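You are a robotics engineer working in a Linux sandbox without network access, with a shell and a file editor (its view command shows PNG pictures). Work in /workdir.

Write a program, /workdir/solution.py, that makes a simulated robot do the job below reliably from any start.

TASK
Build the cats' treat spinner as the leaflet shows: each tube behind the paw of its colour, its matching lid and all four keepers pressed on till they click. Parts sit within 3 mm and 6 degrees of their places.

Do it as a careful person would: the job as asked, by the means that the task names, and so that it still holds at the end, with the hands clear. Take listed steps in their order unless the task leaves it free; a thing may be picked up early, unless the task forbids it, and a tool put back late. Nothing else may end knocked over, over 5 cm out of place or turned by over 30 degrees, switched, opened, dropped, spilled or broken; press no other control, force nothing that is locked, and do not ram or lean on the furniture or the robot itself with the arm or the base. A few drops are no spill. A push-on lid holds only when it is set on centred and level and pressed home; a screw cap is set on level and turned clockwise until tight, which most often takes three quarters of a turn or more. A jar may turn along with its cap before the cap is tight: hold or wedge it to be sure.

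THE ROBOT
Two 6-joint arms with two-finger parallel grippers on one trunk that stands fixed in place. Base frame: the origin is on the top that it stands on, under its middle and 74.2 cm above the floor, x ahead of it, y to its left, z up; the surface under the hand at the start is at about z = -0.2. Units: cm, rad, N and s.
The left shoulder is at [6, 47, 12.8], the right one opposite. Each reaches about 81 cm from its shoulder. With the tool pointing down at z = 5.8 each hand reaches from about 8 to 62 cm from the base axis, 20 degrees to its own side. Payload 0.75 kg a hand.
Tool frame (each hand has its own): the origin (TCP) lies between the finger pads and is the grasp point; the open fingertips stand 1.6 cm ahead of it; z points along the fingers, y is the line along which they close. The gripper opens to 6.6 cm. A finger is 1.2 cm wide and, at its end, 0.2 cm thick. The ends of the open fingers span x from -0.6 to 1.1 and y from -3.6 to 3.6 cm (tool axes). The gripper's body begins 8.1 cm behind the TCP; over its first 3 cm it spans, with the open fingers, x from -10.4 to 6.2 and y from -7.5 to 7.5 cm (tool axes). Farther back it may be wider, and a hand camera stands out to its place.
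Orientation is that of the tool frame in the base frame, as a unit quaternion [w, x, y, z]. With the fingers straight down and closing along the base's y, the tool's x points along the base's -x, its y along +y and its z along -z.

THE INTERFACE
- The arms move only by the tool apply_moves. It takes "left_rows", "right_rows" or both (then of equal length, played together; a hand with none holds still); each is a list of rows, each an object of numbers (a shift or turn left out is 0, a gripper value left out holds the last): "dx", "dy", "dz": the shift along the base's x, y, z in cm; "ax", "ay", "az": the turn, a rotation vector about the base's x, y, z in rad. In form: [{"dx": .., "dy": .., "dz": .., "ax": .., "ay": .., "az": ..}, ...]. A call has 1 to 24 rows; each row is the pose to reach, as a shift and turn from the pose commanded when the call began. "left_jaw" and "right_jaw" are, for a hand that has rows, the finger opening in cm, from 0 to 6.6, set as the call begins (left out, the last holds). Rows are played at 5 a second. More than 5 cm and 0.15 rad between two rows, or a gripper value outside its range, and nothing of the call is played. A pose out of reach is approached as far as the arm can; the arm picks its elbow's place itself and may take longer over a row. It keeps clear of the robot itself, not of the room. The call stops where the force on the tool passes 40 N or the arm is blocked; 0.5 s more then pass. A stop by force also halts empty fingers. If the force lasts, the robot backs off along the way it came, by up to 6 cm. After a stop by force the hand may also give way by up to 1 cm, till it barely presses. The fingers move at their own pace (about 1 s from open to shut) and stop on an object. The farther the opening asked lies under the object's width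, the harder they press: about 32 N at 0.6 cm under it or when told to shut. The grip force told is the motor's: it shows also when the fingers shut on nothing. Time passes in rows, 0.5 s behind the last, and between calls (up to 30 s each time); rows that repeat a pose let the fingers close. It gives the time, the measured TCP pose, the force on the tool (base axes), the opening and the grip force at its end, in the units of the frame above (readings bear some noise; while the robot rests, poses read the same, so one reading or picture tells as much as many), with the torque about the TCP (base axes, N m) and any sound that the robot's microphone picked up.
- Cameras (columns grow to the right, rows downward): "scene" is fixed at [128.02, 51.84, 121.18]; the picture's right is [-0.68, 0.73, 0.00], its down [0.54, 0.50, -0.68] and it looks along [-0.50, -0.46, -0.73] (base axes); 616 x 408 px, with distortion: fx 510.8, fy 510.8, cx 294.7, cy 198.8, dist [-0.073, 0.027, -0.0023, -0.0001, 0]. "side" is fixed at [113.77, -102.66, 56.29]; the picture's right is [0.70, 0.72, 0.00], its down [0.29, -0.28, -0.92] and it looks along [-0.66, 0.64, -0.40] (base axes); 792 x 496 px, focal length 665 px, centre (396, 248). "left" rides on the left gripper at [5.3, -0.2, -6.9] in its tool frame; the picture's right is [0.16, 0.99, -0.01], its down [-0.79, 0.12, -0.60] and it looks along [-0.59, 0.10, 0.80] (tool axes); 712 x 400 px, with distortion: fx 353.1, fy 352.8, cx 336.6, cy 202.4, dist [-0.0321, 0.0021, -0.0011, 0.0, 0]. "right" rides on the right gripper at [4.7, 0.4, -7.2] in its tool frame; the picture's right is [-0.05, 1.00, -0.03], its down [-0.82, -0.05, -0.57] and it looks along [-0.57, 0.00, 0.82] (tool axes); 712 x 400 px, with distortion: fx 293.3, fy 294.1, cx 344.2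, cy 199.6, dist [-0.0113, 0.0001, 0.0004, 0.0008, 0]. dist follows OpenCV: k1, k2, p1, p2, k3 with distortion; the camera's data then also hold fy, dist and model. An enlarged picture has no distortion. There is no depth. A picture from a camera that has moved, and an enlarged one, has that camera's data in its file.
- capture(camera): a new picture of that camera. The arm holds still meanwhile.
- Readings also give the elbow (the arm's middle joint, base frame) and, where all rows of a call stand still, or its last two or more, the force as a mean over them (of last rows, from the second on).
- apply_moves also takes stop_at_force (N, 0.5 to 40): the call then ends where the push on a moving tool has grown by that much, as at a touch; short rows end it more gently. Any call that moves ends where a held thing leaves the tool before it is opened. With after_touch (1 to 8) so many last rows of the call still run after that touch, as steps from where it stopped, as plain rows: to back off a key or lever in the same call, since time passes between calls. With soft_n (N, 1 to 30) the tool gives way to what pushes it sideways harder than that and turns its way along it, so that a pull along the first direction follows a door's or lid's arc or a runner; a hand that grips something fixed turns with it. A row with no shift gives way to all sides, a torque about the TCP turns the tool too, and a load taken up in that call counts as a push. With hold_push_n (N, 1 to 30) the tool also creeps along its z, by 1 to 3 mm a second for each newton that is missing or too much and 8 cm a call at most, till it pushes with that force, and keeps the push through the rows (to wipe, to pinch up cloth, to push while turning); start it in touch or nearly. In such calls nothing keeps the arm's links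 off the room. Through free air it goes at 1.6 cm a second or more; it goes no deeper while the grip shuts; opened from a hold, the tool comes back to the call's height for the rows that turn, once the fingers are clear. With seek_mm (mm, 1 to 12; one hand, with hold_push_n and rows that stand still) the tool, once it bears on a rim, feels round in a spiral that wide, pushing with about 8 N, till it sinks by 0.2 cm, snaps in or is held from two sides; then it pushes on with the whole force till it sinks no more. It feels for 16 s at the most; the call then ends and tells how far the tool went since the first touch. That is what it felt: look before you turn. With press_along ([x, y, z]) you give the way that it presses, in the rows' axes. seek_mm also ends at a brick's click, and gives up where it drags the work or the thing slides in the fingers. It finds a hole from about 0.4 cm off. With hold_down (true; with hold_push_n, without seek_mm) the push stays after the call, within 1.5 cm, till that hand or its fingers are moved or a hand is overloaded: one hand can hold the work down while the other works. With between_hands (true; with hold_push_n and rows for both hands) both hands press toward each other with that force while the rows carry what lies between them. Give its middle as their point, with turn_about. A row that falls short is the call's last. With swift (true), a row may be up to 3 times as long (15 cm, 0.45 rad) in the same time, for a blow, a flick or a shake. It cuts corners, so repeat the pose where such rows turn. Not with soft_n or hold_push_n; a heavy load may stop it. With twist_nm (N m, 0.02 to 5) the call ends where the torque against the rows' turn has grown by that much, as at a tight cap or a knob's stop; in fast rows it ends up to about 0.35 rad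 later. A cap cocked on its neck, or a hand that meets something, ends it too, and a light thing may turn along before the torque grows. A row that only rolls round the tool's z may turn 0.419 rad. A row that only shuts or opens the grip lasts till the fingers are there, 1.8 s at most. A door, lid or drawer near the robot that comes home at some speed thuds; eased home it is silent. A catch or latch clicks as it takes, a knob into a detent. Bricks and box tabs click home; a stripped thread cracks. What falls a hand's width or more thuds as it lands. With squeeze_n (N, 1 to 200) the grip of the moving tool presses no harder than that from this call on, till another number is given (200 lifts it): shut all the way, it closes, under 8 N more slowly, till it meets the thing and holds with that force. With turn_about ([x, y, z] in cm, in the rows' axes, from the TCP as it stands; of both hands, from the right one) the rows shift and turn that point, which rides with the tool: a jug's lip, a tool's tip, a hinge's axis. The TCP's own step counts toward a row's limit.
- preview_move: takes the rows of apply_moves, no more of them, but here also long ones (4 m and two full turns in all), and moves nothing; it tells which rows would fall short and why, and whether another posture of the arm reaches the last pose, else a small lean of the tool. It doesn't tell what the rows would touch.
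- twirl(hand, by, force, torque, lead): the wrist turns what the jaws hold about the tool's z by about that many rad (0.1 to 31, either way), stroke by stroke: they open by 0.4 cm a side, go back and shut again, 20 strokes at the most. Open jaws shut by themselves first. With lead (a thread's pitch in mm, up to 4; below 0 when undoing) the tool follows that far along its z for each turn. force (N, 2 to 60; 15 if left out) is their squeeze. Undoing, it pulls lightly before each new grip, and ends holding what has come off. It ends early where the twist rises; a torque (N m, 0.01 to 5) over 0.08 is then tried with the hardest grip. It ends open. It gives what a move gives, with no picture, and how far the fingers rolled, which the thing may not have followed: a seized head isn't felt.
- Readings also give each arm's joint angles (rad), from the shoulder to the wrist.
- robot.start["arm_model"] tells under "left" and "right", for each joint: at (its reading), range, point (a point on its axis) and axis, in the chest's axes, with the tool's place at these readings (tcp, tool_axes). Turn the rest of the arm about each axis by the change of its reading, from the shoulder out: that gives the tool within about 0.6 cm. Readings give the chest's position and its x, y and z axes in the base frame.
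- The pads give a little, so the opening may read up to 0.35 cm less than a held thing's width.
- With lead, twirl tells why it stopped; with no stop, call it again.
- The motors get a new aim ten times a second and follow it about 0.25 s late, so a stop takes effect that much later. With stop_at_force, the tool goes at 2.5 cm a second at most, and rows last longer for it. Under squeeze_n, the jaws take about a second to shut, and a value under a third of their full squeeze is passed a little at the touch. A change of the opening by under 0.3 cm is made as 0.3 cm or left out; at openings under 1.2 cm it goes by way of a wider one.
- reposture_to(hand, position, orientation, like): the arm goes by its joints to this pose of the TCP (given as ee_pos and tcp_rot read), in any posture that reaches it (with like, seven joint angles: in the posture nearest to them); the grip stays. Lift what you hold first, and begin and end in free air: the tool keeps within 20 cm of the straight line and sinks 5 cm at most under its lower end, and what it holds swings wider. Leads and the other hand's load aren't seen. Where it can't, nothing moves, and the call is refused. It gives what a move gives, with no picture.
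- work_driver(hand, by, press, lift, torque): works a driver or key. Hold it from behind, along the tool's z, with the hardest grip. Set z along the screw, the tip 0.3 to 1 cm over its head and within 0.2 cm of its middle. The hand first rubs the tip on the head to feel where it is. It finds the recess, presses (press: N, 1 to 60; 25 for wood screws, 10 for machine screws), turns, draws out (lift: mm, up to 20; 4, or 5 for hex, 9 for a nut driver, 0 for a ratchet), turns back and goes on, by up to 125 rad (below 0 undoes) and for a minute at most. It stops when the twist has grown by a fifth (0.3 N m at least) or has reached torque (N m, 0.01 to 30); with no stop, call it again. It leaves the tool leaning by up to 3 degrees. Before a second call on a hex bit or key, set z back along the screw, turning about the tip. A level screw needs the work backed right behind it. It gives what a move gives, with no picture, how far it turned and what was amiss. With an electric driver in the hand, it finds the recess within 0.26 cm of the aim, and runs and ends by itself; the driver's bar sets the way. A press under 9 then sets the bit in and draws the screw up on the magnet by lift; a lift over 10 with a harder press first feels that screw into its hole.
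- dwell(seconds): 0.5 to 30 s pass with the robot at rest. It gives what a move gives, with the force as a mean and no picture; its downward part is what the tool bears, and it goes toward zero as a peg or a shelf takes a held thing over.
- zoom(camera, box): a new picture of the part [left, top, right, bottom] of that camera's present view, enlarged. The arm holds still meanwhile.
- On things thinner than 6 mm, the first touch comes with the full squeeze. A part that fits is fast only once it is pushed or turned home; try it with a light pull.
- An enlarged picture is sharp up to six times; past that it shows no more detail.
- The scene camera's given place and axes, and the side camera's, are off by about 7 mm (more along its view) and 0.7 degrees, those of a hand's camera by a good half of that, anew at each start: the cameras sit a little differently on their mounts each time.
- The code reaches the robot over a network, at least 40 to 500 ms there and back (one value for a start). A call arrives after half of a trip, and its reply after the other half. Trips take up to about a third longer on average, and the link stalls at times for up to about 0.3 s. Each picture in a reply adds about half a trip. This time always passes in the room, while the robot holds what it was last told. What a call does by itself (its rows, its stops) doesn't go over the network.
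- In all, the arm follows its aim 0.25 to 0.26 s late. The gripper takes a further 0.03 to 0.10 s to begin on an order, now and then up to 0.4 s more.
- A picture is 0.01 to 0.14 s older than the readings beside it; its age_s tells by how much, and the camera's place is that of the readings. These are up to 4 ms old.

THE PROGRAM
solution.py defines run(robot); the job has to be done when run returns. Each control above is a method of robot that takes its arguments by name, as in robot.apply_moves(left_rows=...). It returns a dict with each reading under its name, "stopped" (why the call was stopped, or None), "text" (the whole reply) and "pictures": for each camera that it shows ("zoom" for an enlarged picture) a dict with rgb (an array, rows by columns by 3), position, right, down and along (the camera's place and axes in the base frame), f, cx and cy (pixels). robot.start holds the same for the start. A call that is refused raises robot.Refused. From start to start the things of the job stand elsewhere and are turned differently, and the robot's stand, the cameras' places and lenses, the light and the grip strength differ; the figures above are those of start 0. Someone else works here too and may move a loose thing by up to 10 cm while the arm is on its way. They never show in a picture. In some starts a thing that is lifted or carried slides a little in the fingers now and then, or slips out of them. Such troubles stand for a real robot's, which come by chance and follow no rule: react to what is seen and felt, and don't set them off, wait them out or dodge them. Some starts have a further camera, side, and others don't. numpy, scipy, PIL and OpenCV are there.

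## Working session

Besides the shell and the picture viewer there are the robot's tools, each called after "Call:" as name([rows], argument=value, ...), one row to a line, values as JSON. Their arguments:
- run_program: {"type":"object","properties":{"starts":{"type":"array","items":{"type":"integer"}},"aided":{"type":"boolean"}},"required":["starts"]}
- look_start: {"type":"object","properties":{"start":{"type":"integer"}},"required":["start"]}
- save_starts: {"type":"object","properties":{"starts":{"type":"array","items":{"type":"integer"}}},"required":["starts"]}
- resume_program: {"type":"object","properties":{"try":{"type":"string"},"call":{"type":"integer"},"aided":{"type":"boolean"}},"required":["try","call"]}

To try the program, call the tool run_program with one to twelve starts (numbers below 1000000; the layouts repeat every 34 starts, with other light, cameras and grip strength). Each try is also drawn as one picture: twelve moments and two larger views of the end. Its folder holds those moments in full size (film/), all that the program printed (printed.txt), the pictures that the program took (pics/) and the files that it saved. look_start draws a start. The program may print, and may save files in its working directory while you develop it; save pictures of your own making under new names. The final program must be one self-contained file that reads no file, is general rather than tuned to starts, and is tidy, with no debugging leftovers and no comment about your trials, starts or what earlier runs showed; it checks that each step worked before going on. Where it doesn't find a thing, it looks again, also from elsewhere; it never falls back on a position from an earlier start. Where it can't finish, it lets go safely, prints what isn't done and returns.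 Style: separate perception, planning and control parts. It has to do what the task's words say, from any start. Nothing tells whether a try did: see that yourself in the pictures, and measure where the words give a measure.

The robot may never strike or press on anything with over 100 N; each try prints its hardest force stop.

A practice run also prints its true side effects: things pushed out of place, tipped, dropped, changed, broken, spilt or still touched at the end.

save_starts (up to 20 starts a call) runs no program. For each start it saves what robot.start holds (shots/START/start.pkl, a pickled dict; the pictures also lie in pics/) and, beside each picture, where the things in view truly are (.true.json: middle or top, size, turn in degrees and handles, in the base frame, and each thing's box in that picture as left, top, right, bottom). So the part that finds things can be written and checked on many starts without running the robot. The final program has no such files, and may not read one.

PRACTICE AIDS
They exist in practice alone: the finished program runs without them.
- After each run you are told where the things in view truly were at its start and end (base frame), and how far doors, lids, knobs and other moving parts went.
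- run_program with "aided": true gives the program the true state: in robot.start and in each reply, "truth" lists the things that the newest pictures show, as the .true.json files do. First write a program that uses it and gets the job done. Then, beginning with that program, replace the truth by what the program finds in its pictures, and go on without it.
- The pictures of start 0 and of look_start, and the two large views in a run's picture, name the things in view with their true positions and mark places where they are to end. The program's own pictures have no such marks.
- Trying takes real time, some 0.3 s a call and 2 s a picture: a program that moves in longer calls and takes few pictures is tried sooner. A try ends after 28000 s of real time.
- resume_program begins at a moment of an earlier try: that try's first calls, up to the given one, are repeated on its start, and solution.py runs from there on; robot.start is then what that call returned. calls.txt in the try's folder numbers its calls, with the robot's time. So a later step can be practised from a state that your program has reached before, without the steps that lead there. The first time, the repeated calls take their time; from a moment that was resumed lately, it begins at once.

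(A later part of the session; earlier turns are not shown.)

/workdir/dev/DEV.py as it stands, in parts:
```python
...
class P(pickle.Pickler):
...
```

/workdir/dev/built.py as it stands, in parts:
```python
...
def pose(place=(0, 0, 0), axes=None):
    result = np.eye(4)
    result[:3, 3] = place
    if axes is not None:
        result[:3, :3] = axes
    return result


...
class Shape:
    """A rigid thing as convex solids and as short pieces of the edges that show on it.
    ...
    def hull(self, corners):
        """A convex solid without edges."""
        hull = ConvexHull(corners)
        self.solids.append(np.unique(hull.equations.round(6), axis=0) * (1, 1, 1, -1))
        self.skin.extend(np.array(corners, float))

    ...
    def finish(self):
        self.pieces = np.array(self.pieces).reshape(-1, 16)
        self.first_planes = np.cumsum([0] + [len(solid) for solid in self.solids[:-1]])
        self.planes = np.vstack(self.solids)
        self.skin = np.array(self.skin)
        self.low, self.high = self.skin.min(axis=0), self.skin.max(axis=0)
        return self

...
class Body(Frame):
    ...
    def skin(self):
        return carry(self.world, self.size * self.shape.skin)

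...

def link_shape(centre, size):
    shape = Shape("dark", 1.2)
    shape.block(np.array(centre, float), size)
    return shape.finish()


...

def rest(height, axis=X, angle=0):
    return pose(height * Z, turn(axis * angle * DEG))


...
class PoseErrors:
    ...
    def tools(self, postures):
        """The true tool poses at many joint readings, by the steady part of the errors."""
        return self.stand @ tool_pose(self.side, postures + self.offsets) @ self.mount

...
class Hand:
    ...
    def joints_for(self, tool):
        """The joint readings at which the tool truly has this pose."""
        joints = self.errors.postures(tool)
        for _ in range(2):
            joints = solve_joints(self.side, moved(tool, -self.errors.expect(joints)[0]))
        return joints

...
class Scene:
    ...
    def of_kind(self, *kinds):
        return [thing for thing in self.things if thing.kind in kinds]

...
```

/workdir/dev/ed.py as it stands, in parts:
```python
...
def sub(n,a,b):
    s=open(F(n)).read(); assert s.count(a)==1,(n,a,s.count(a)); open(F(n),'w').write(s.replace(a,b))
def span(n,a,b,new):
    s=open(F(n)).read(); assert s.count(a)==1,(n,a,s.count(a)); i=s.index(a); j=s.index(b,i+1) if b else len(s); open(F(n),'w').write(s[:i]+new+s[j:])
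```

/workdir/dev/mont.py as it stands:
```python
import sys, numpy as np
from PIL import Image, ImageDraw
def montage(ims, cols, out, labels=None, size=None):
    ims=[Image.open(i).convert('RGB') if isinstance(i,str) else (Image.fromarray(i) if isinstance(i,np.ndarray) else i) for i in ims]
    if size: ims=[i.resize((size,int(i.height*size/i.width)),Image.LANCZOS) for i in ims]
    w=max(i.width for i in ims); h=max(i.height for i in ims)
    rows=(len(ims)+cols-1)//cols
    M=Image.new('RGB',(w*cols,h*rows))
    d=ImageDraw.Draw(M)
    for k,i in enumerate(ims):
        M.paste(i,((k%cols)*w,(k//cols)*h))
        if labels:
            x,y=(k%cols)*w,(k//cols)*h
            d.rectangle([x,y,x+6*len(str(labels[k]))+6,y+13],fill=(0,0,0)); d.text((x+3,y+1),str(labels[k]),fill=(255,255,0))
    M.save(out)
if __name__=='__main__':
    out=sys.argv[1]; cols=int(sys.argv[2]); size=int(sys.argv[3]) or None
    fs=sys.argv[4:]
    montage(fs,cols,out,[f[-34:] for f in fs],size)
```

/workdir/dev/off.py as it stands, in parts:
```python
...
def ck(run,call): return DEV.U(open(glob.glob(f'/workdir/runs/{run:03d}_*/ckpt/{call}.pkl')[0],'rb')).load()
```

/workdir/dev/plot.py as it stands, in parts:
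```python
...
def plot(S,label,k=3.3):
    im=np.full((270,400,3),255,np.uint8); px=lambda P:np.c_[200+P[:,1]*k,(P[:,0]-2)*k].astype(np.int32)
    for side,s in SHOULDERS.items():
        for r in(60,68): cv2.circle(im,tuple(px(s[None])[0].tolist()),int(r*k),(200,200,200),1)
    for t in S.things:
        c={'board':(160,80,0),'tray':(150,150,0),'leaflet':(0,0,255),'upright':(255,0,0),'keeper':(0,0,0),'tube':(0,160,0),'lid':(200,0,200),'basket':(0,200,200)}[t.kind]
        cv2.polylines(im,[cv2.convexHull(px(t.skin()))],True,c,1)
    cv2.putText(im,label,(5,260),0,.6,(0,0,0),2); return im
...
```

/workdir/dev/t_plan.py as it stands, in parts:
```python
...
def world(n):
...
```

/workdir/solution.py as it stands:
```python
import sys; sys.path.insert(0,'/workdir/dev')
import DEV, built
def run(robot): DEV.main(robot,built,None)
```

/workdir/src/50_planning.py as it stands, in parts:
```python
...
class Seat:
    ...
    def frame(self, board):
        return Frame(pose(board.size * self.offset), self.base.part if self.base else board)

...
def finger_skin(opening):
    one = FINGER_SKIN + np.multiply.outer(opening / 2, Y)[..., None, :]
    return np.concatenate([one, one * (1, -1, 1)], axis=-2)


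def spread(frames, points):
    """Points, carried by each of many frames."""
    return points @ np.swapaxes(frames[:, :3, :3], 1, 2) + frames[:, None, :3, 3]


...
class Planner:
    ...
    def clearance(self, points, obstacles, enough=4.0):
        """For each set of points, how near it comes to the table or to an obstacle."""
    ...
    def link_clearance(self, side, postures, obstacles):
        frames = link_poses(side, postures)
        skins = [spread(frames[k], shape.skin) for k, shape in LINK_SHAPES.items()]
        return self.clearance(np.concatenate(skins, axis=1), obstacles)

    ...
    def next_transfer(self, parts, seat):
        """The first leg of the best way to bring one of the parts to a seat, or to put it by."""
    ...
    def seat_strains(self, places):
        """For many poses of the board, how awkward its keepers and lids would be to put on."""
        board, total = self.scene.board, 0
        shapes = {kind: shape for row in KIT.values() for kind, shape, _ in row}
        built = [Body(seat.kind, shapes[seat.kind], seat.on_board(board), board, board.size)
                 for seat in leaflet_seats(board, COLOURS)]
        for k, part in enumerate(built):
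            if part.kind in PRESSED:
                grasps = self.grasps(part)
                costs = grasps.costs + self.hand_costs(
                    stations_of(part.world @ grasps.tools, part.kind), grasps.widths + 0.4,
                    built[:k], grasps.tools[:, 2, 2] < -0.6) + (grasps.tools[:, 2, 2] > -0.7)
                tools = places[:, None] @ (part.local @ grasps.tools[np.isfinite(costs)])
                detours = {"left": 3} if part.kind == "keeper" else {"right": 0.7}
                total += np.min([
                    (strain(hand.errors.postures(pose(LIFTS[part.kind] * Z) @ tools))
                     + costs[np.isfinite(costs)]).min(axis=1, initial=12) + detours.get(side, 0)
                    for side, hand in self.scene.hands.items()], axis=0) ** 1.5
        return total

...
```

```bash
cd /workdir; cat src/60_drive* src/70_skills* src/80_job*
```

```text
# ======================================================================================
# Control: driving an arm
# ======================================================================================

def way_to(start, end, shift, twist):
    """Poses on the straight way from one pose to another, no farther apart than told."""
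    step = difference(start, end)
    count = 1 + int(max(length(step[:3]) / shift, length(step[3:]) / twist))
    return [moved(start, step * (k + 1) / count) for k in range(count)]


class Drive:
    """Moves one arm. Its joints lag their aims, each way by its own amount, which is learnt."""

    SCATTER = 1e-3 * np.array([1.5, 2.5, 3.5, 1, 1, 1])
    STIFFNESS = 100 * np.array([225, 225, 225, 60, 72, 30])

    def __init__(self, robot, scene, side):
        self.robot, self.scene, self.side, self.hand = robot, scene, side, scene.hands[side]
        self.aim, self.aim_is_sure, self.reply = self.hand.reading, False, robot.start
        self.clicks = 0
        self.lags = 1e-3 * np.array([[-5, -36, -15, -1, -8, -2], [5, -9, -3, 1, -5, 2]])

    def call(self, control, **arguments):
        self.reply = getattr(self.robot, control)(**arguments)
        for hand in self.scene.hands.values():
            hand.read(self.reply)
        self.clicks += any(sound in self.reply["text"].partition("heard")[2] for sound in ("snap", "click"))
        self.aim_is_sure &= "out of reach" not in self.reply["text"]
        DEV.called(self, control, arguments)

    def play(self, aims, jaw=None, **options):
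        """Plays poses as rows; tells whether they all were played."""
        if jaw is not None:
            options[f"{self.side}_jaw"] = float(jaw)
        aims = [aim for leg in zip([self.aim, *aims], aims) for aim in way_to(*leg, 4.8, 0.14)]
        for first in range(0, len(aims), 16):
            batch = aims[first:first + 16]
            rows = [dict(zip(("dx", "dy", "dz", "ax", "ay", "az"), difference(self.aim, aim).tolist()))
                    for aim in batch]
            self.call("apply_moves", **{f"{self.side}_rows": rows}, **options)
            if self.reply["stopped"]:
                self.aim, self.aim_is_sure = self.hand.reading, False
                return False
            self.aim = batch[-1]
        return True

    def lag_scale(self, joints):
        """The shoulder lags the more, the farther out the arm's weight hangs."""
        elbow, wrist = (length((frame[:3, 3] - SHOULDERS[self.side])[:2])
                        for frame in link_poses(self.side, joints)[1:3])
        return np.array([1, (elbow + 2 * wrist) / 115, 1, 1, 1, 1])

    def lag(self, joints, change=np.zeros(6)):
        """How far the aims must lie off the joints for these to move so, or to rest."""
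        share = 0.5 + 0.5 * np.sign(change) * (np.abs(change) * LEVERS > 0.03)
        return self.lag_scale(joints) * (self.lags[0] + share * (self.lags[1] - self.lags[0]))

    def sync(self):
        """Sets the aim anew where a stop has left it uncertain. Needs free air."""
        if not self.aim_is_sure:
            joints = self.hand.joints + self.lag(self.hand.joints)
            aim = tool_pose(self.side, joints)
            try:
                self.call("reposture_to", hand=self.side, position=aim[:3, 3].tolist(),
                          orientation=np.roll(Rotation.from_matrix(aim[:3, :3]).as_quat(), 1).tolist(),
                          like=np.insert(joints * READING_SIGNS[self.side], 2, 0).tolist())
            except self.robot.Refused as refusal:
                DEV.note('refused', refusal)
                return
            self.aim, self.aim_is_sure = aim, True

    def follow(self, postures, pace=4.0, free=True, **options):
        """Goes through postures, given as joint readings, by about the pace in each row."""
        aims = []
        for start, end in zip([self.hand.joints, *postures], postures):
            change = end - start
            way = tool_pose(self.side, np.linspace(start, end, 6))[:, :3, 3]
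            rows = 1 + int(max(length(np.diff(way, axis=0)).sum() / pace, np.abs(change).max() / 0.12))
            aims.extend(at + self.lag(at, change) for at in np.linspace(start, end, rows + 1)[bool(aims):])
        done = self.play(tool_pose(self.side, np.array(aims)), **options)
        if done and free:
            miss = np.clip(end - self.hand.joints, -0.015, 0.015) / self.lag_scale(end)
            self.lags += miss * np.where([change < -1e-3, change > 1e-3], 0.3, 0.15)
            self.lags.sort(axis=0)
        return done

    def slide(self, tool, pace=1.5, **options):
        """Goes straight to a true pose of the tool."""
        way = way_to(self.hand.tool.world, tool, 2, 0.2)
        return self.follow([self.hand.joints_for(at) for at in way], pace, **options)

    def settle(self, tool, point=PAD, tolerance=0.1, tries=8):
        """Corrects, with few joints, until a point on the tool lies where this pose puts it."""
        weights = np.array([1, 1, 0.35, 4, 4, 4])
        choices = np.array(list(itertools.product((0, 1), repeat=6))[1:])
        for _ in range(tries):
            here = self.hand.tool.world
            miss = weights * difference(here @ pose(point), tool @ pose(point))
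            if length(miss) < tolerance:
                break
            rates = weights[:, None] * joint_rates(self.side, self.hand.joints, carry(here, point))
            changes = np.linalg.pinv(rates * choices[:, None]) @ miss
            scatter = length(rates.T) * (self.SCATTER * choices + 0.1 * np.abs(changes))
            costs = length(changes @ rates.T - miss) ** 2 + 0.5 * length(scatter) ** 2
            self.follow([self.hand.joints + changes[costs.argmin()]], 1.0)
        DEV.note('  settle', _, difference(self.hand.tool.world @ pose(point), tool @ pose(point)) * [1, 1, 1, 57, 57, 57])

    def press(self, point, direction):
        """Pushes through a point, harder and harder, till something clicks or gives way."""
        start, hold, clicks = self.hand.reading, carry(inverse(self.hand.tool.world), point), self.clicks
        levers = joint_rates(self.side, self.hand.joints, carry(start, hold))[:3]
        strain, sunk = direction @ levers / self.STIFFNESS, 0.0
        for force in (4, 9, 14, 18, 22, 26, 30):
            joints = solve_joints(self.side, shifted(start, sunk * direction))
            aim = tool_pose(self.side, joints + self.lag(joints, 10 * strain) + force * strain)
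            done = self.play(way_to(self.aim, aim, 0.25, 0.1) + [aim])
            sunk = (carry(self.hand.reading, hold) - carry(start, hold)) @ direction
            if self.clicks > clicks or sunk > 0.6 or not done:
                break
        DEV.note('  press', force, self.clicks > clicks, self.reply[self.side + '_force'], carry(self.hand.reading, hold) - carry(start, hold))
        self.relax()

    def relax(self):
        """Brings the aim to where the arm is, so that it bears on nothing."""
        if self.aim_is_sure:
            self.follow([self.hand.joints], free=False)

    def set_jaw(self, opening, **options):
        self.play([self.aim], jaw=opening, **options)
# ======================================================================================
# Control: handling the parts
# ======================================================================================

PARKED = {side: solve_joints(side, tilted_tool((30, 55 * sign, 33), 10 * sign * DEG, 10 * DEG))
          for side, sign in (("left", 1), ("right", -1))}
PLAY = {  # how far a seated part may shift and turn when it is touched, in the board's axes
    "upright": (0.02, (0.006, 0.01, 0.01)), "tube": ((0.08, 0.03, 0.02), (0.08, 0.004, 0.015))}
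AIMING = {"upright": 0.08, "tube": 0.1, "keeper": 0.1, "lid": 0.1}


class Skills:
    """The motions of the job. Each looks or feels whether it worked, or raises Trouble."""

    def __init__(self, robot, scene, planner):
        self.scene, self.planner = scene, planner
        self.drives = {side: Drive(robot, scene, side) for side in SHOULDERS}

    def get_ready(self):
        """Lifts the hands out of the cameras' way and finds how their own cameras sit."""
        for side, drive in self.drives.items():
            hand = drive.hand
            drive.slide(shifted(hand.reading, (33 - hand.reading[2, 3]) * Z), 3, free=False)
            drive.follow([PARKED[side]], free=False)
            drive.sync()
            for opening in (4, 2, WIDEST):
                drive.set_jaw(opening)
                hand.fit_camera()

    def go(self, drive, posture, jaw=None):
        drive.sync()
        route = self.planner.route(drive.hand, posture, max(drive.hand.width, jaw or 0))
        if not drive.follow(route, jaw=jaw):
            raise Trouble(f"the {drive.side} arm was stopped on its way")

    def park(self, but=None):
        for side, drive in self.drives.items():
            if drive is not but and length(drive.hand.joints - PARKED[side]) > 0.2:
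                self.go(drive, PARKED[side])

    def travel(self, drive, tool, jaw=None):
        self.park(but=drive)
        self.go(drive, drive.hand.joints_for(tool), jaw)

    def slide_board(self, transfer):
        drive, board = self.grip(transfer), transfer.part
        drive.slide(transfer.goal @ transfer.grasp, 0.35, free=False)
        drive.relax()
        place = inverse(self.scene.table.world) @ drive.hand.tool.world @ inverse(transfer.grasp)
        board.local = pose((*place[:2, 3], board.local[2, 3]), turn(heading(place[:, 0]) * Z))
        self.back_off(drive, transfer.width + 0.6)
        self.watch(drive.hand, board.place, board, spread=0.6)
        DEV.note('  BOARD off goal', difference(transfer.goal, board.world)[[0, 1, 5]] * [1, 1, 57])

    def watch(self, hand, place, thing=None, spread=0.2):
        """Looks at a place, allowing for the small shifts that touching things brings."""
        scene, loose = self.scene, []
        for base in scene.of_kind("board", "tray"):
            if base.distance(np.r_[place[:2], base.place[2]]) < 1:
                shift = spread if base is thing else 0.15
                base.believe(base.local, (shift, shift, 0.01), 0.1 * shift * Z)
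                loose.append(base)
        if thing and thing not in loose:
            if spread:
                thing.believe(thing.local, spread * np.array([1, 1, 0.4]), (0.03, 0.03, 0.2 * spread))
            loose.append(thing)
        hand.grip.believe(hand.grip.local, (0.22, 0.08, 0.22), (0.03, 0.09, 0.03))
        scene.look(hand, disc(place, 15) if thing is scene.board else disc(place, 8, (0, 16)), loose)

    def grip(self, transfer):
        """Comes up to a part by sight and shuts the fingers on it."""
        part, drive = transfer.part, self.drives[transfer.side]
        hand = drive.hand
        DEV.note('GRIP', part.kind, part.shape.tone, transfer.side, 'tilt', np.arccos(-transfer.grasp[2, 2]) / DEG, 'w', transfer.width, transfer.grasp[:3, 3], transfer.cost, transfer.final)
        self.travel(drive, part.world @ transfer.grasp @ pose(-STAND_OFF * Z), WIDEST)
        for spread in (0.3, 0.08):
            self.watch(hand, part.place, part, spread)
            opening = self.planner.opening(part, part.world @ transfer.grasp, transfer.width)
            drive.slide(part.world @ transfer.grasp @ pose(-3 * Z), jaw=opening)
        drive.settle(part.world @ transfer.grasp @ pose(-3 * Z), tolerance=0.15)
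        drive.slide(part.world @ transfer.grasp, 1, free=False)
        drive.settle(part.world @ transfer.grasp, tries=4)
        drive.set_jaw(0)
        DEV.note('  width', hand.width, transfer.width, 'open', opening)
        if abs(hand.width + 0.12 - transfer.width) > 0.35:
            self.back_off(drive, opening)
            raise Trouble(f"the fingers missed the {part.kind}")
        return drive

    def back_off(self, drive, opening):
        drive.set_jaw(opening)
        drive.slide(drive.hand.tool.world @ pose(-STAND_OFF * Z), 1)

    def pick(self, transfer):
        drive, part = self.grip(transfer), transfer.part
        hand = drive.hand
        hand.grip.believe(pose(PAD), 0, 0)
        part.attach(hand.grip, hand.tool.world @ inverse(transfer.grasp))
        hand.held = part
        drive.slide(shifted(hand.tool.world, LIFTS[part.kind] * Z), 0.6)
        self.watch(hand, part.place)
        return drive

    def bring(self, drive, goal, pace, tolerance=None):
        """Moves the held part straight to a pose; with a tolerance, through free air."""
        hand = drive.hand
        hold = inverse(hand.tool.world) @ hand.held.world
        drive.slide(goal @ inverse(hold), pace, free=bool(tolerance))
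        if tolerance:
            drive.settle(goal @ inverse(hold), hold[:3, 3], tolerance)

    def hover(self, drive, goal, height, tolerance):
        """Brings the held part, by sight, to a height over its goal."""
        hand, part = drive.hand, drive.hand.held
        for _ in range(4):
            before = carry(inverse(goal.world), part.place)
            self.watch_goal(hand, goal)
            surprise = length(carry(inverse(goal.world), part.place) - before)
            near = before[2] < height + 0.6 and surprise < 1.5 * tolerance
            self.bring(drive, goal.world @ pose((height + 0.2 * (not near)) * Z), 0.7, tolerance * (2 - near))
            if near:
                break

    def watch_goal(self, hand, goal):
        base = goal.parent if goal.parent in self.scene.of_kind(*PLAY) else None
        if base:
            base.believe(base.local, *PLAY[base.kind])
        self.watch(hand, goal.place, base, spread=None)
        DEV.miss(self.scene, hand, goal)

    def release(self, drive, parent):
        hand, part = drive.hand, drive.hand.held
        hand.held = None
        part.attach(parent, part.world)
        self.back_off(drive, self.planner.opening(part, hand.tool.world, hand.width + 0.15))
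        self.watch(hand, part.place, part)
        DEV.note('  RELEASED', part.local[:3, 3] / part.size, lean(part.local) / DEG, DEV.true(self.scene, part))

    def carry_to(self, drive, goal):
        hand = drive.hand
        above = shifted(goal.world, LIFTS[hand.held.kind] * Z)
        self.travel(drive, above @ inverse(hand.held.world) @ hand.tool.world)

    def set_down(self, drive, goal):
        self.carry_to(drive, goal)
        self.watch_goal(drive.hand, goal)
        self.bring(drive, shifted(goal.world, 0.6 * Z), 1, 0.2)
        self.bring(drive, shifted(goal.world, -0.3 * Z), 0.25)
        drive.relax()
        self.release(drive, self.scene.table)

    def insert(self, drive, goal):
        """Puts the held part into its seat."""
        hand, part = drive.hand, drive.hand.held
        depth = part.size * DEPTHS[part.kind]
        self.carry_to(drive, goal)
        for attempt in range(4):
            self.hover(drive, goal, depth + 0.4, AIMING[part.kind])
            self.bring(drive, goal.world @ pose((depth - 0.8) * Z), 0.25)
            if carry(inverse(goal.world), part.place)[2] < depth - 0.3:
                break
            DEV.note('  BLOCKED', carry(inverse(goal.world), part.place))
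            self.bring(drive, goal.world @ pose((depth + 0.6) * Z), 0.5)
        self.bring(drive, goal.world @ pose(-0.2 * Z), 0.3)
        self.watch_goal(hand, goal)
        if part.kind in PRESSED:
            drive.press(part.place, -goal.world[:3, 2])
        drive.relax()
        self.release(drive, goal.parent)

    def press_home(self, touch):
        """Presses on top of a part that lies in its seat."""
        part, drive = touch.part, self.drives[touch.side]
        self.travel(drive, shifted(part.world @ touch.grasp, 3 * Z), WIDEST)
        self.watch(drive.hand, part.place, part, 0.1)
        drive.set_jaw(touch.width)
        tool = part.world @ touch.grasp
        drive.slide(shifted(tool, 0.5 * Z), 0.7)
        drive.settle(shifted(tool, 0.5 * Z))
        drive.slide(shifted(tool, -0.3 * Z), 0.25, free=False)
        drive.press(carry(drive.hand.tool.world, FINGER_TIP * Z), -Z)
        drive.slide(shifted(tool, 3 * Z), 1)
        drive.set_jaw(WIDEST)
        self.watch(drive.hand, part.place, part, 0.1)
# ======================================================================================
# The job
# ======================================================================================

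class Job:
    def __init__(self, robot):
        self.scene = Scene(robot)
        self.surveyor, self.planner = Surveyor(self.scene), Planner(self.scene)
        self.skills = Skills(robot, self.scene, self.planner)
        self.seats = []

    def prepare(self):
        scene, skills = self.scene, self.skills
        skills.get_ready()
        self.surveyor.begin()
        for side, drive in skills.drives.items():
            for thing in (scene.trays[side], scene.board):
                posture = self.planner.viewpoint(side, thing.place)
                if posture is not None:
                    skills.go(drive, posture)
                    self.surveyor.glance(drive.hand)
            skills.park()
        paws = self.surveyor.complete()
        DEV.note('size', scene.board.size, paws, 'lacking', [m.kind for m in self.surveyor.lacking()])
        origin = scene.board.world
        for _ in range(2):
            slide = self.planner.board_transfer(origin)
            if not slide:
                break
            skills.slide_board(slide)
        self.seats = leaflet_seats(scene.board, paws)

    def advance(self, seat):
        """Takes the next step toward filling a seat."""
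        scene, skills, holder = self.scene, self.skills, self.scene.holder
        clicks = sum(drive.clicks for drive in skills.drives.values())
        if seat.part:
            skills.press_home(self.planner.in_place(seat.part, touches_on(seat.part)))
        else:
            parts = [holder.held] if holder else [
                part for part in scene.of_kind(seat.kind)
                if part.parent is scene.table and part.shape.tone == seat.tone]
            frame = seat.frame(scene.board)
            transfer = self.planner.next_transfer(parts, frame.world)
            parent = frame.parent if transfer.final else scene.table
            goal = Frame(inverse(parent.world) @ transfer.goal, parent)
            if not holder:
                skills.pick(transfer)
            elif transfer.final:
                skills.insert(skills.drives[holder.side], goal)
                seat.part = transfer.part
            else:
                skills.set_down(skills.drives[holder.side], goal)
        seat.clicked = sum(drive.clicks for drive in skills.drives.values()) > clicks

    def work(self):
        for seat in self.seats:
            for _ in range(8):
                if not seat.done:
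                    DEV.checkpoint(self)
                    self.advance(seat)
        self.skills.park()


def run(robot):
    job = Job(robot)
    job.prepare()
    job.work()
```

```bash
cd /workdir; cat dev/DEV.py dev/build.py dev/ed.py dev/log dev/off.py dev/t_plan.py dev/plot.py dev/fake.py
```

```text
import numpy as np, cv2, sys, os, time, pickle, traceback, glob
cv2.setNumThreads(1); np.set_printoptions(precision=2,suppress=True,linewidth=200)
G=None; quiet=False; count=0; verbose=False; truth=None; T0=time.time(); simt=0; calls=0; robot=None
N={'spinner board':'board','slotted upright':'upright','treat tube':'tube','black keeper':'keeper','tube lid':'lid'}
def note(*a):
    if not quiet: print(*[round(float(x),2) if isinstance(x,(float,np.floating)) else x for x in a])
def extra(r):
    return ' | '.join(l for l in r['text'].split('\n') if not l.startswith(('t:','left_','right_','chest','left joints allow','right joints allow')))
def called(drive,control,args):
    global truth,simt
    r=drive.reply; truth=r.get('truth',truth); simt=r['t']; e=extra(r)
    if e or verbose: note('   >',calls,r['t'],control,{k:(len(v) if 'rows' in k else v) for k,v in args.items() if k not in('position','orientation','like')},drive.hand.reading[:3,3],'F',r[drive.side+'_force'],'w',drive.hand.width,e)
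def true(scene,body):
    if not truth: return ''
    tb=[t for t in truth if t['name']=='spinner board']; c=[t for t in truth if N.get(t['name'])==body.kind]
    if not tb or not c: return ''
    tb=tb[0]; off=scene.board.centre-tb['centre']; t=min(c,key=lambda t:np.linalg.norm(body.centre-off-t['centre']))
    return f"TRUE err {body.centre-off-t['centre']} tilt {t['tilt']} foot,top {(np.array(t['foot_top_z'])-tb['foot_top_z'][0])/tb['size'][0]*27}"
def miss(scene,hand,goal):
    e=G['to_twist'](G['inverse'](goal.world)@hand.held.world)
    note('  part-goal',e[:3],e[3:]*57,'grip',G['to_twist'](G['pose'](-G['PAD'])@hand.grip.local)*[1,1,1,57,57,57],'base lean',G['lean'](goal.world)*57,true(scene,hand.held))
def looked(scene,hand,views,loose,shares,weights):
    global count
    from lib import overlay,montage
    count+=1; bodies=scene.landmarks+([hand.held] if hand.held else [])
    focus=[b for b in loose if hasattr(b,'shape')]+([hand.held] if hand.held else [])
    note(f'  look {count} c{calls} t={simt:.0f} own {shares@weights/max(weights.sum(),1e-6):.2f}/{weights.sum():.0f} tool',hand.tool.offset()[:3],*[f"{b.kind} {np.array([G['support']([v],b,scene.screens)[0] for v in views])}"+(f" moved {np.linalg.norm(b.offset()[:3]):.2f}" if np.linalg.norm(b.offset()[:3])>.1 else '') for b in focus])
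    os.makedirs('look',exist_ok=True)
    montage([overlay(G,v,bodies,scene.screens) for v in views],3,f'look/{count:03d}.jpg')
def drawn(scene,views,name):
    global count
    from lib import overlay,montage
    count+=1; os.makedirs('look',exist_ok=True); note('  drawn',count,name)
    montage([overlay(G,v,scene.things,scene.screens) for v in views],3,f'look/{count:03d}.jpg')
class Proxy:
    def __init__(s,r): s._r=r; s.start=r.start; s.Refused=r.Refused
    def __getattr__(s,n):
        f=getattr(s._r,n)
        def g(**k):
            global calls,truth
            calls+=1; r=f(**k); truth=r.get('truth',truth); return r
        return g
class P(pickle.Pickler):
    def persistent_id(s,o): return 'robot' if o is robot else None
class U(pickle.Unpickler):
    def persistent_load(s,i): return robot
job0=None
def checkpoint(job):
    global job0; job0=job
    if robot is None: return
    os.makedirs('ckpt',exist_ok=True); P(open(f'ckpt/{calls}.pkl','wb')).dump(job); note(f'== ckpt {calls} t={simt:.0f} real {time.time()-T0:.0f}')
def main(r,built,resume=None,hook=None):
    global G,robot,calls
    G=vars(built); robot=Proxy(r); out=sys.stdout; sys.stdout=open('log.txt','w',1)
    try:
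        if resume:
            calls=resume[1]; job=U(open(glob.glob(f'/workdir/runs/{resume[0]:03d}_*/ckpt/{calls}.pkl')[0],'rb')).load()
            if hook: hook(job)
            else: job.work()
        elif hook: hook(robot)
        else: built.run(robot)
    except Exception: print(traceback.format_exc(limit=-2)); job0 and checkpoint(job0)
    note(f'END calls {calls} real {time.time()-T0:.0f} cpu {time.process_time():.0f}')
"""build.py dev [run call] | final"""
import glob,sys,re
src='\n\n'.join(open(f).read() for f in sorted(glob.glob('/workdir/src/*.py')))
open('/workdir/dev/built.py','w').write(src.replace('import cv2\n','import cv2, DEV\n',1))
if sys.argv[1]=='final':
    open('/workdir/solution.py','w').write(''.join(l for l in src.splitlines(True) if not l.lstrip().startswith('DEV.')))
elif sys.argv[1]=='dev':
    res=tuple(map(int,sys.argv[2:4])) or None
    open('/workdir/solution.py','w').write(f"import sys; sys.path.insert(0,'/workdir/dev')\nimport DEV, built\ndef run(robot): DEV.main(robot,built,{res})\n")
import glob
def F(n): return glob.glob(f'/workdir/src/{n}_*.py')[0]
def sub(n,a,b):
    s=open(F(n)).read(); assert s.count(a)==1,(n,a,s.count(a)); open(F(n),'w').write(s.replace(a,b))
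def span(n,a,b,new):
    s=open(F(n)).read(); assert s.count(a)==1,(n,a,s.count(a)); i=s.index(a); j=s.index(b,i+1) if b else len(s); open(F(n),'w').write(s[:i]+new+s[j:])
#!/bin/bash
# log [run|-k] [exclude regex]
cd /workdir; if [[ "$1" =~ ^[0-9]+$ ]]; then R=$(ls -d runs/$(printf %03d $1)_*); else R=$(ls -d runs/*|tail ${1:--1}|head -1); fi
echo $R; grep -Ev "^adopt|settle${2:+|$2}" $R/log.txt | sed -E 's/ +/ /g; s/\[ /[/g; s/ \]/]/g; s/([^0-9])0\./\1./g' | cut -c1-${W:-200}
import sys,glob,time,pickle; sys.path.insert(0,'/workdir/dev')
import DEV, built
from built import *
from lib import overlay,montage
DEV.G=vars(built)
def ck(run,call): return DEV.U(open(glob.glob(f'/workdir/runs/{run:03d}_*/ckpt/{call}.pkl')[0],'rb')).load()
from off import *; from fake import Fake; import os
N=DEV.N
def world(n):
    R=Fake(n,True); DEV.quiet=True; S=Scene(R); V=Surveyor(S)
    tb=[t for t in R.truth if t['name']=='spinner board'][0]; s=tb['size'][0]/27
    f=f'../data/v{n}.pkl'
    if not os.path.exists(f):
        V.find_board(50*X); V.find_tray('right'); V.find_tray('left'); V.find_leaflet()
        off=(tb['centre']-S.board.centre)*(1,1,0)
        pickle.dump([(shifted(t.local,off),t.size) for t in S.things[1:]],open(f,'wb'))
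    S.table.local=pose(tb['foot_top_z'][0]*Z)
    S.things=[Body(k,sh,l,S.table,z) for (k,sh),(l,z) in zip([('tray',tray_shape(True)),('tray',tray_shape(False)),('leaflet',leaflet_shape())],pickle.load(open(f,'rb')))]
    S.trays=dict(zip(('right','left'),S.things))
    for t in R.truth:
        if t['name'] in N:
            k=N[t['name']]; sh=vars(built)[k+'_shape'](*([COLOURS[len(S.of_kind(k))%3]] if k in('tube','lid') else []))
            S.things.append(Body(k,sh,pose((*t['centre'][:2],0 if k=='board' else s*(TRAY_FLOOR+RESTS[k][0][2,3]+.1*(k=='keeper'))),turn(Z*t['yaw']*DEG)),S.table,s))
    S.board=S.of_kind('board')[0]
    return S
def seats(S):
    s=S.board.size; top=SOCKET_FLOOR+13
    for k,xs,z in(('upright',np.arange(4)-1.5,SOCKET_FLOOR),('tube',np.arange(3)-1,top-2.4),('keeper',np.arange(4)-1.5,top),('lid',np.arange(3)-1,top+.05)):
        for p,x in zip(S.of_kind(k),sorted(xs,key=lambda x:-length(carry(S.board.world,x*X)-SHOULDERS['right']))): yield k,p.shape.tone,S.board.world@pose(s*np.array([x*7,0,z]))
if __name__=='__main__':
  for n in map(int,sys.argv[1:]):
    S=world(n); P=Planner(S); out=[]; t0=time.time()
    o=S.board.world
    for _ in range(2):
      T=P.board_transfer(o)
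      if not T: break
      out.append('B'+T.side[0]+str((difference(S.board.world,T.goal)[[0,1,5]]*[1,1,57.3]).round(1).tolist()).replace(' ','').replace('.0','')); S.board.attach(S.table,T.goal)
    t1=time.time()
    for k,tone,seat in seats(S):
        txt=k[0]
        for _ in range(3):
            ps=[p for p in S.of_kind(k) if p.parent is S.table and p.shape.tone==tone]
            try: T=P.next_transfer(ps,seat)
            except Trouble: p=ps[0]; txt+='!!'+('T' if np.isinf(P.holds(p)[1].min()) else '')+('P' if np.isinf(P.grasp_costs(p,P.grasps(p),seat,P.obstacles(p)).min()) else ''); break
            p=T.part; txt+=f'{T.side[0].upper()}{np.arccos(-T.grasp[2,2])/DEG:.0f}'; p.attach(S.table,T.goal)
            if T.final: txt+=f':{T.cost:.0f}'; break
        p.attach(S.board,seat)
        if '!' in txt or T.cost>1.8: out.append(txt)
        elif _: out.append(k[0]+'s')
    print(n,' '.join(out),f'{t1-t0:.0f}+{time.time()-t1:.0f}s',flush=True)
from t_plan import *
def plot(S,label,k=3.3):
    im=np.full((270,400,3),255,np.uint8); px=lambda P:np.c_[200+P[:,1]*k,(P[:,0]-2)*k].astype(np.int32)
    for side,s in SHOULDERS.items():
        for r in(60,68): cv2.circle(im,tuple(px(s[None])[0].tolist()),int(r*k),(200,200,200),1)
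    for t in S.things:
        c={'board':(160,80,0),'tray':(150,150,0),'leaflet':(0,0,255),'upright':(255,0,0),'keeper':(0,0,0),'tube':(0,160,0),'lid':(200,0,200),'basket':(0,200,200)}[t.kind]
        cv2.polylines(im,[cv2.convexHull(px(t.skin()))],True,c,1)
    cv2.putText(im,label,(5,260),0,.6,(0,0,0),2); return im
if __name__=='__main__': montage([plot(world(int(n)),n) for n in sys.argv[1:]],4,'../view/a.png')
"""offline robot: zooms of the fixed cameras made from stored pictures"""
import pickle,cv2,numpy as np
from load import load
from truth import all_truth
class Fake:
    def __init__(s,n,shots=False,log=None):
        if log: s.start=log[0]; s.zooms=log[1]; s.truth=all_truth(n%34)
        elif shots: s.start=pickle.load(open(f'/workdir/shots/{n}/start.pkl','rb')); s.zooms=[]; s.truth=all_truth(n)
        else:
            d=s.d=load(n); s.start=d['start']; s.zooms=[(v['cam'],v['pic']) for v in d['views'] if v['tag']=='survey']; s.truth=s.start['truth']
            import glob
            for c,p in s.start['pictures'].items():
                f=glob.glob(f'/workdir/runs/*start{n}/pics/000_{c}.png')+glob.glob(f'/workdir/shots/{n}/pics/000_{c}.png'); p['rgb']=cv2.imread(f[0])[...,::-1].copy() if f else np.full(p['rgb'],128,np.uint8)
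    def zoom(s,camera,box):
        p=s.start['pictures'][camera]; h,w=p['rgb'].shape[:2]; k=w/(box[2]-box[0])
        f,cx,cy=p['f']*k,(p['cx']-box[0])*k,(p['cy']-box[1])*k
        x,y=np.meshgrid((np.arange(w)+.5-cx)/f,(np.arange(h)+.5-cy)/f); r=x*x+y*y; D=p.get('dist',[0,0]); g=1+D[0]*r+D[1]*r*r
        im=cv2.remap(p['rgb'],np.float32(x*g*p['f']+p['cx']-.5),np.float32(y*g*p.get('fy',p['f'])+p['cy']-.5),cv2.INTER_CUBIC)
        for c,q in sorted(s.zooms,key=lambda z:z[1]['f']):
            if c==camera: cv2.remap(q['rgb'],np.float32(x*q['f']+q['cx']-.5),np.float32(y*q['f']+q['cy']-.5),cv2.INTER_LINEAR,im,cv2.BORDER_TRANSPARENT)
        return {'pictures':{'zoom':dict(rgb=im,f=f,cx=cx,cy=cy)}}
```

```bash
cd /workdir/dev; cat lib.py; sed -i 's/scene\.screens/scene.things/g' DEV.py
python3 - <<'E'
from ed import *
span(20,'def link_shape','def rest(','''def link_shape(root, end):
    """A link as a wedge between two sections, each given as least x, most x, half width and z."""
    shape = Shape("dark", 1.2)
    loops = [[(x, y * half, z) for x in (low, (low + high) / 2, high) for y in (-1, 0, 1)]
             for low, high, half, z in (root, end)]
    shape.hull(np.vstack(loops))
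    shape.skin.extend(np.linspace(*loops, 11)[1:-1].reshape(-1, 3))
    return shape.finish()


LINK_SHAPES = {1: link_shape((-8, -4, 4.5, -32), (-7.5, 2.2, 5, 2.3)),
               2: link_shape((-2, 2, 4.8, -32), (-2.3, 2.3, 3, 2))}


''')
sub(50,'{"right": 0.7}','{"right": 1.5}')
E
python3 build.py dev; python3 -c "import off"
```

```text
import glob,sys,pickle,time
sys.path.insert(0,'/workdir/dev')
from mont import montage
from load import load
import numpy as np, cv2
cv2.setNumThreads(1)
np.set_printoptions(precision=2,suppress=True,linewidth=200)
def source(upto='99',skip=()):
    import DEV
    g={'__name__':'lib','DEV':DEV}; DEV.G=g
    for f in sorted(glob.glob('/workdir/src/*.py')):
        n=f.split('/')[-1][:2]
        if n<=upto and n not in skip: exec(compile(open(f).read(),f,'exec'),g)
    del g['__name__']
    return g
def overlay(G,view,bodies,screens,k=1):
    im=cv2.resize(np.clip(view.rgb,0,255).astype(np.uint8),None,fx=k,fy=k,interpolation=cv2.INTER_CUBIC)
    for t in G['trace_all']([view],bodies,screens):
        s=t.scan(6).support()
        for p,a,l,q in zip(t.pixels,t.along,t.span,s):
            p=(p+.5)*k-.5;d=a*min(l,14)*k*.3
            cv2.line(im,tuple(((p-d)*16).astype(int)),tuple(((p+d)*16).astype(int)),(0,255,0) if q>.35 else (255,0,255),1,cv2.LINE_AA,4)
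    return im
```

Call:
run_program(starts=[2022,1001], aided=true)

```text
start 2022: the program ran to its end; ended at 232 s after 156 calls; force stops 0; side effects: none; picture: runs/020_start2022/film.png
truly, at the start (base frame, cm): spinner board middle [50.3, -11.2, 1.3], turned 157.0 degrees; slotted upright middle [42.8, -51.2, 7.3], turned -95.0 degrees; slotted upright middle [43.4, -44.4, 7.3], turned 86.0 degrees; slotted upright middle [44.1, -37.6, 7.3], turned -95.0 degrees; slotted upright middle [44.7, -30.9, 7.3], turned -95.0 degrees; treat tube middle [44.1, 11.3, 5.7], turned 144.0 degrees; treat tube middle [46.4, 28.3, 5.7], turned 112.0 degrees; treat tube middle [47.8, 19.5, 5.7], turned 162.0 degrees; black keeper middle [55.0, -52.3, 2.1], turned 85.0 degrees; black keeper middle [55.6, -45.5, 2.1], turned 85.0 degrees; black keeper middle [56.2, -38.8, 2.1], turned 85.0 degrees; black keeper middle [55.3, -34.0, 2.0], turned -103.0 degrees; tube lid middle [58.6, 23.6, 1.1], turned -105.0 degrees; tube lid middle [59.3, 14.0, 1.1], turned -81.0 degrees; tube lid middle [58.2, 30.6, 1.1], turned 122.0 degrees; treat spinner leaflet middle [22.3, 1.0, 12.5], turned 93.0 degrees
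truly, at the end (base frame, cm): spinner board middle [48.9, -12.5, 1.3], turned 156.0 degrees; slotted upright middle [59.2, -16.9, 7.7], turned 156.0 degrees; slotted upright middle [52.4, -13.9, 7.7], turned -23.0 degrees; slotted upright middle [44.1, -37.6, 7.3], turned -95.0 degrees; slotted upright middle [44.7, -30.9, 7.3], turned -95.0 degrees; treat tube middle [44.1, 11.3, 5.7], turned 144.0 degrees; treat tube middle [46.4, 28.3, 5.7], turned 112.0 degrees; treat tube middle [47.8, 19.5, 5.7], turned 162.0 degrees; black keeper middle [55.0, -52.3, 2.1], turned 85.0 degrees; black keeper middle [55.6, -45.5, 2.1], turned 85.0 degrees; black keeper middle [56.2, -38.8, 2.1], turned 85.0 degrees; black keeper middle [55.3, -34.0, 2.0], turned -103.0 degrees; tube lid middle [58.6, 23.6, 1.1], turned -105.0 degrees; tube lid middle [59.3, 14.0, 1.1], turned -81.0 degrees; tube lid middle [58.2, 30.6, 1.1], turned 122.0 degrees; treat spinner tray middle [49.6, -41.6, 1.1], turned 85.0 degrees

start 1001: the program ran to its end; ended at 79 s after 62 calls; force stops 0; side effects: paws board is still touched; picture: runs/020_start1001/film.png
truly, at the start (base frame, cm): spinner board middle [49.1, -12.6, 1.4], turned 0.0 degrees; slotted upright middle [38.8, -52.7, 7.5], turned -106.0 degrees; slotted upright middle [40.7, -46.1, 7.5], turned -106.0 degrees; slotted upright middle [42.5, -39.5, 7.5], turned -106.0 degrees; slotted upright middle [43.9, -30.2, 7.5], turned -95.0 degrees; treat tube middle [46.1, 13.2, 5.8], turned -8.0 degrees; treat tube middle [50.2, 21.8, 5.8], turned -36.0 degrees; treat tube middle [52.1, 29.7, 5.8], turned -37.0 degrees; black keeper middle [50.7, -56.1, 2.2], turned 74.0 degrees; black keeper middle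 [52.5, -47.4, 2.1], turned -107.0 degrees; black keeper middle [55.6, -41.0, 2.1], turned -119.0 degrees; black keeper middle [56.3, -36.2, 2.2], turned 74.0 degrees; tube lid middle [56.7, 14.0, 1.2], turned 146.0 degrees; tube lid middle [60.5, 19.3, 1.2], turned -144.0 degrees; tube lid middle [62.7, 30.4, 1.2], turned 175.0 degrees; treat spinner leaflet middle [22.1, -16.2, 12.2], turned 87.0 degrees
truly, at the end (base frame, cm): spinner board middle [48.1, -12.1, 1.4], turned -20.0 degrees; slotted upright middle [38.8, -52.7, 7.5], turned -106.0 degrees; slotted upright middle [40.7, -46.1, 7.5], turned -106.0 degrees; slotted upright middle [42.5, -39.5, 7.5], turned -106.0 degrees; slotted upright middle [43.9, -30.2, 7.5], turned -95.0 degrees; treat tube middle [46.1, 13.2, 5.8], turned -8.0 degrees; treat tube middle [50.2, 21.8, 5.8], turned -36.0 degrees; treat tube middle [52.1, 29.7, 5.8], turned -37.0 degrees; black keeper middle [50.7, -56.1, 2.2], turned 74.0 degrees; black keeper middle [52.5, -47.4, 2.1], turned -107.0 degrees; black keeper middle [55.6, -41.0, 2.1], turned -119.0 degrees; black keeper middle [56.3, -36.2, 2.2], turned 74.0 degrees; tube lid middle [56.7, 14.0, 1.2], turned 146.0 degrees; tube lid middle [60.5, 19.3, 1.2], turned -144.0 degrees; tube lid middle [62.7, 30.4, 1.2], turned 175.0 degrees; treat spinner leaflet middle [22.1, -16.2, 12.2], turned 87.0 degrees
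```

```bash
cd /workdir; cat > dev/log <<'E'
#!/bin/bash
# log [run_start glob|-k] [exclude regex]
cd /workdir; if [[ "$1" =~ ^- ]]; then R=$(ls -dtr runs/*|tail ${1:--1}|head -1); else R=$(ls -d runs/*$1|tail -1); fi
echo $R; grep -Ev "^adopt|settle${2:+|$2}" $R/log.txt | sed -E 's/ +/ /g; s/\[ /[/g; s/ \]/]/g; s/([^0-9])0\./\1./g' | cut -c1-${W:-200}
E
dev/log 2022 | cut -c1-170; dev/log 1001
```

```text
runs/020_start2022
 > 1 2.8 apply_moves {'left_rows': 10} [33.43 8.34 31.5] F [-.9, 1.6, -4.1] w 6.6 left hand out of reach, approached as far as the arm can: row 10 (row 10: joint 5 at its
 route 1 1 [4. 4.] 70.46
 route 1 1 [4. 4.] 27.65
 route 1 1 [4. 4.] 95.8
 route 1 1 [4. 4.] 51.44
 route 1 1 [4. 4.] 36.53
 route 1 1 [4. 4.] 84.59
WEED tube [43.46 11.3 7.] .36 135.03
 drawn 1 survey
glance left .64 554.61 [1.39 .27 -.16 2.34 1.92 .17]
glance left .75 354.3 [1.13 -.04 -.37 2.14 1.53 -.71]
glance right .69 410.42 [.7 -.61 .17 -2.52 -1.48 .09]
glance right .75 343.22 [1.05 .44 -.07 -2.42 -1.63 .13]
paws [-20314.86 8371.39 -117.66]
size 1.08 ['teal', 'orange', 'yellow'] lacking []
board stays 7.78
board plan 7.25 [-1.5 -1.5 -.]
GRIP board wood right tilt 12.0 w 5.92 [-. .12 3.47] 7.25 True
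 route 1 1 [4. 3.89] 85.58
 look 2 c49 t=81 own .71/367 tool [.23 -.25 .26] board [.91 .86 .86]
 look 3 c53 t=85 own .74/319 tool [.06 .07 -.01] board [.91 .85 .9]
 width 5.85 5.92 open 6.6
 look 4 c66 t=103 own .71/369 tool [.05 .05 -.04] board [.93 .87 .87]
 BOARD off goal [.16 .17 -.31]
board stays 6.71
board plan 6.71 False
== ckpt 66 t=103 real 104
plan upright take [inf .35] put [inf .36] direct .8
GRIP upright wood right tilt 33.0 w 3.86 [-.63 . 5.26] .8 True
 route 127 3 [3.55 1.37] 124.64
 look 5 c71 t=113 own .69/265 tool [.58 -.08 -.13] tray [.45 .46 .36] upright [.74 .81 .8] moved .15
 look 6 c75 t=117 own .77/188 tool [-.01 -.04 -.08] tray [.42 .45 .45] upright [.78 .8 .91]
 width 3.72 3.86 open 6.06
 look 7 c85 t=130 own .82/97 tool [-.02 -. -.07] tray [.38 .43 .4] upright [.82 .85 .92]
== ckpt 85 t=130 real 128
plan upright take [inf .] put [inf .36] direct .05
 route 76 3 [1.77 1.78] 118.36
 look 8 c91 t=143 own .71/128 tool [.3 .22 -.16] board [.94 .9 .84] upright [.77 .83 .91]
 part-goal [-.5 .14 3.48] [-.41 .81 .33] grip [-.07 .01 .06 . .09 .05] base lean .0 TRUE err [.2 -.02 .13] tilt 1 foot,top [4.05 17.03]
 look 9 c100 t=153 own .74/117 tool [.05 -.03 -.02] board [.94 .91 .83] upright [.77 .85 .91]
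 part-goal [-.14 -.13 2.31] [-.23 .86 -.19] grip [-.06 .01 .06 -.08 .2 -.01] base lean .0 TRUE err [.13 -.03 .15] tilt 1 foot,top [2.92 15.99]
 look 10 c108 t=163 own .75/82 tool [.03 .01 .02] board [.93 .85 .78] upright [.73 .83 .9]
 part-goal [.02 -.02 .01] [.02 -.28 -.01] grip [-.07 .01 .05 .01 .05 .] base lean .0 TRUE err [.18 -.07 .06] tilt 0 foot,top [.85 13.83]
 look 11 c114 t=170 own .71/241 tool [.02 -.02 -.03] board [.92 .87 .78] upright [.71 .82 .86]
 RELEASED [-10.58 -.01 .87] .1 TRUE err [.16 -.06 .06] tilt 0 foot,top [.85 13.83]
== ckpt 114 t=170 real 172
plan upright take [inf .34] put [inf .28] direct .62
GRIP upright wood right tilt 24.0 w 3.86 [.47 -. 5.31] .62 True
 route 145 3 [1.55 1.34] 163.32
 look 12 c120 t=184 own .65/324 tool [.04 -.02 .09] tray [.51 .44 .34] upright [.81 .86 .87]
 look 13 c124 t=187 own .68/263 tool [-.04 .02 -.06] tray [.39 .55 .31] moved .22 upright [.8 .82 .85]
 width 3.72 3.86 open 6.06
 look 14 c131 t=197 own .84/88 tool [. .01 -.05] tray [.48 .56 .34] moved .13 upright [.78 .61 .89]
== ckpt 131 t=197 real 198
plan upright take [inf .] put [inf .28] direct .05
 route 58 3 [1.7 1.77] 110.64
 look 15 c137 t=209 own .83/82 tool [.08 . .06] board [.92 .89 .88] upright [.79 .81 .89]
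 part-goal [.23 -.07 3.42] [.19 -.38 -.1] grip [-.09 .01 -.13 -.23 -.28 .13] base lean .0 TRUE err [.04 -.03 .17] tilt 0 foot,top [3.95 16.93]
 look 16 c142 t=214 own .87/67 tool [-.03 -.02 -.06] board [.92 .88 .88] upright [.8 .78 .89]
 part-goal [.09 .04 2.34] [.12 -.19 .08] grip [-.1 .01 -.13 -.32 -.21 .03] base lean .0 TRUE err [.09 -.08 .09] tilt 0 foot,top [3.01 15.99]
 look 17 c150 t=224 own .83/46 tool [. .03 -.02] board [.91 .87 .85] upright [.71 .78 .86]
 part-goal [. -.04 .02] [-.12 -.02 .46] grip [-.1 .01 -.15 -.32 -.13 -.18] base lean .0 TRUE err [.07 -.07 .07] tilt 0 foot,top [.85 13.83]
 look 18 c156 t=231 own .82/175 tool [-. -.01 -.03] board [.92 .86 .82] upright [.78 .85 .83]
 RELEASED [-3.55 -.04 .87] .17 TRUE err [.04 -.06 .06] tilt 0 foot,top [.85 13.83]
== ckpt 156 t=231 real 238
plan upright take [inf .32] put [inf .29] direct .61
GRIP upright wood right tilt 24.0 w 3.86 [-.47 . 5.31] .61 True
Traceback (most recent call last):
 File "/workdir/dev/built.py", line 1823, in go
 route = self.planner.route(drive.hand, posture, max(drive.hand.width, jaw or 0))
 File "/workdir/dev/built.py", line 1655, in route
 raise Trouble("there is no free way for the arm")
built.Trouble: there is no free way for the arm

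== ckpt 156 t=231 real 239
END calls 156 real 239 cpu 37
runs/020_start1001
 > 1 2.4 apply_moves {'left_rows': 9} [33.52 9.25 31.82] F [2.3, -1.7, -.7] w 6.6 left hand out of reach, approached as far as the arm can: row 9 (row 9: joint 5 at its end (1 is at the shoulder); sho
 route 1 1 [4. 4.] 70.85
 route 1 1 [4. 4.] 29.8
 route 1 1 [4. 4.] 94.34
 route 1 1 [4. 4.] 43.62
 route 1 1 [4. 4.] 35.16
 route 1 1 [4. 4.] 71.93
WEED tube [46.01 14.25 7.27] .24 127.7
 drawn 1 survey
glance left .61 631.46 [.84 .73 -.33 -.94 -2.26 1.22]
glance left .63 387.57 [.6 -.5 -.64 -.73 -2.23 1.55]
glance right .75 403.03 [.39 -.29 -.33 1.8 1.94 -.11]
glance right .8 338.37 [.29 -.05 -.04 1.78 2.02 -.53]
paws [-22517.24 11171.08 -77.32]
size 1.1 ['teal', 'orange', 'yellow'] lacking []
board stays 6.64
board plan 6.58 [-1.5 . -26.86]
GRIP board wood right tilt 24.0 w 6.03 [-7.67 -.24 3.41] 6.58 True
 route 6 3 [4. 2.92] 77.33
 look 2 c50 t=66 own .68/331 tool [.22 -.3 .58] board [.9 .92 .92]
 look 3 c54 t=67 own .66/323 tool [-.03 .01 -.01] board [.89 .91 .93]
 width 5.91 6.03 open 6.6
Traceback (most recent call last):
Refused: 6.628960472947664 is not a number from 0 to 6.6

END calls 62 real 92 cpu 22
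```

```bash
cd /workdir/dev; sed -i "s#def ck(run,call).*#def ck(run,call): return DEV.U(open(sorted(glob.glob(f'/workdir/runs/*{run}*/ckpt/{call}.pkl'))[-1],'rb')).load()#" off.py
cat > /tmp/a.py <<'E'
from off import *
from plot import plot
J=ck('020_start2022',156); S=J.scene; P=J.planner; h=S.hands['right']
seat=[s for s in J.seats if not s.done][0]
T=P.next_transfer([p for p in S.of_kind('upright') if p.parent is S.table],seat.frame(S.board).world)
end=h.joints_for(T.part.world@T.grasp@pose(-5*Z))
print(h.joints,end)
ps=np.linspace(h.joints,end,12)
for o in S.things:
    r=P.link_clearance('right',ps,[o]); r2=P.clearance(spread(h.errors.tools(ps),np.r_[h.palm.shape.skin,finger_skin(6.6)]),[o])
    if min(r.min(),r2.min())<3: print(o.kind,o.place,o.size,r,r2)
montage([plot(S,'x')],1,'../view/a.png')
E
PYTHONPATH=. python3 /tmp/a.py; python3 mont.py ../view/b.jpg 1 1500 ../runs/020_start2022/look/001.jpg
```

```text
Traceback (most recent call last):
  File "/tmp/a.py", line 1, in <module>
    from off import *
  File "/workdir/dev/off.py", line 2, in <module>
    import DEV, built
  File "/workdir/dev/DEV.py", line 1, in <module>
    import numpy as np, cv2, sys, os, time, pickle, traceback, glob
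ModuleNotFoundError: No module named 'cv2'
```

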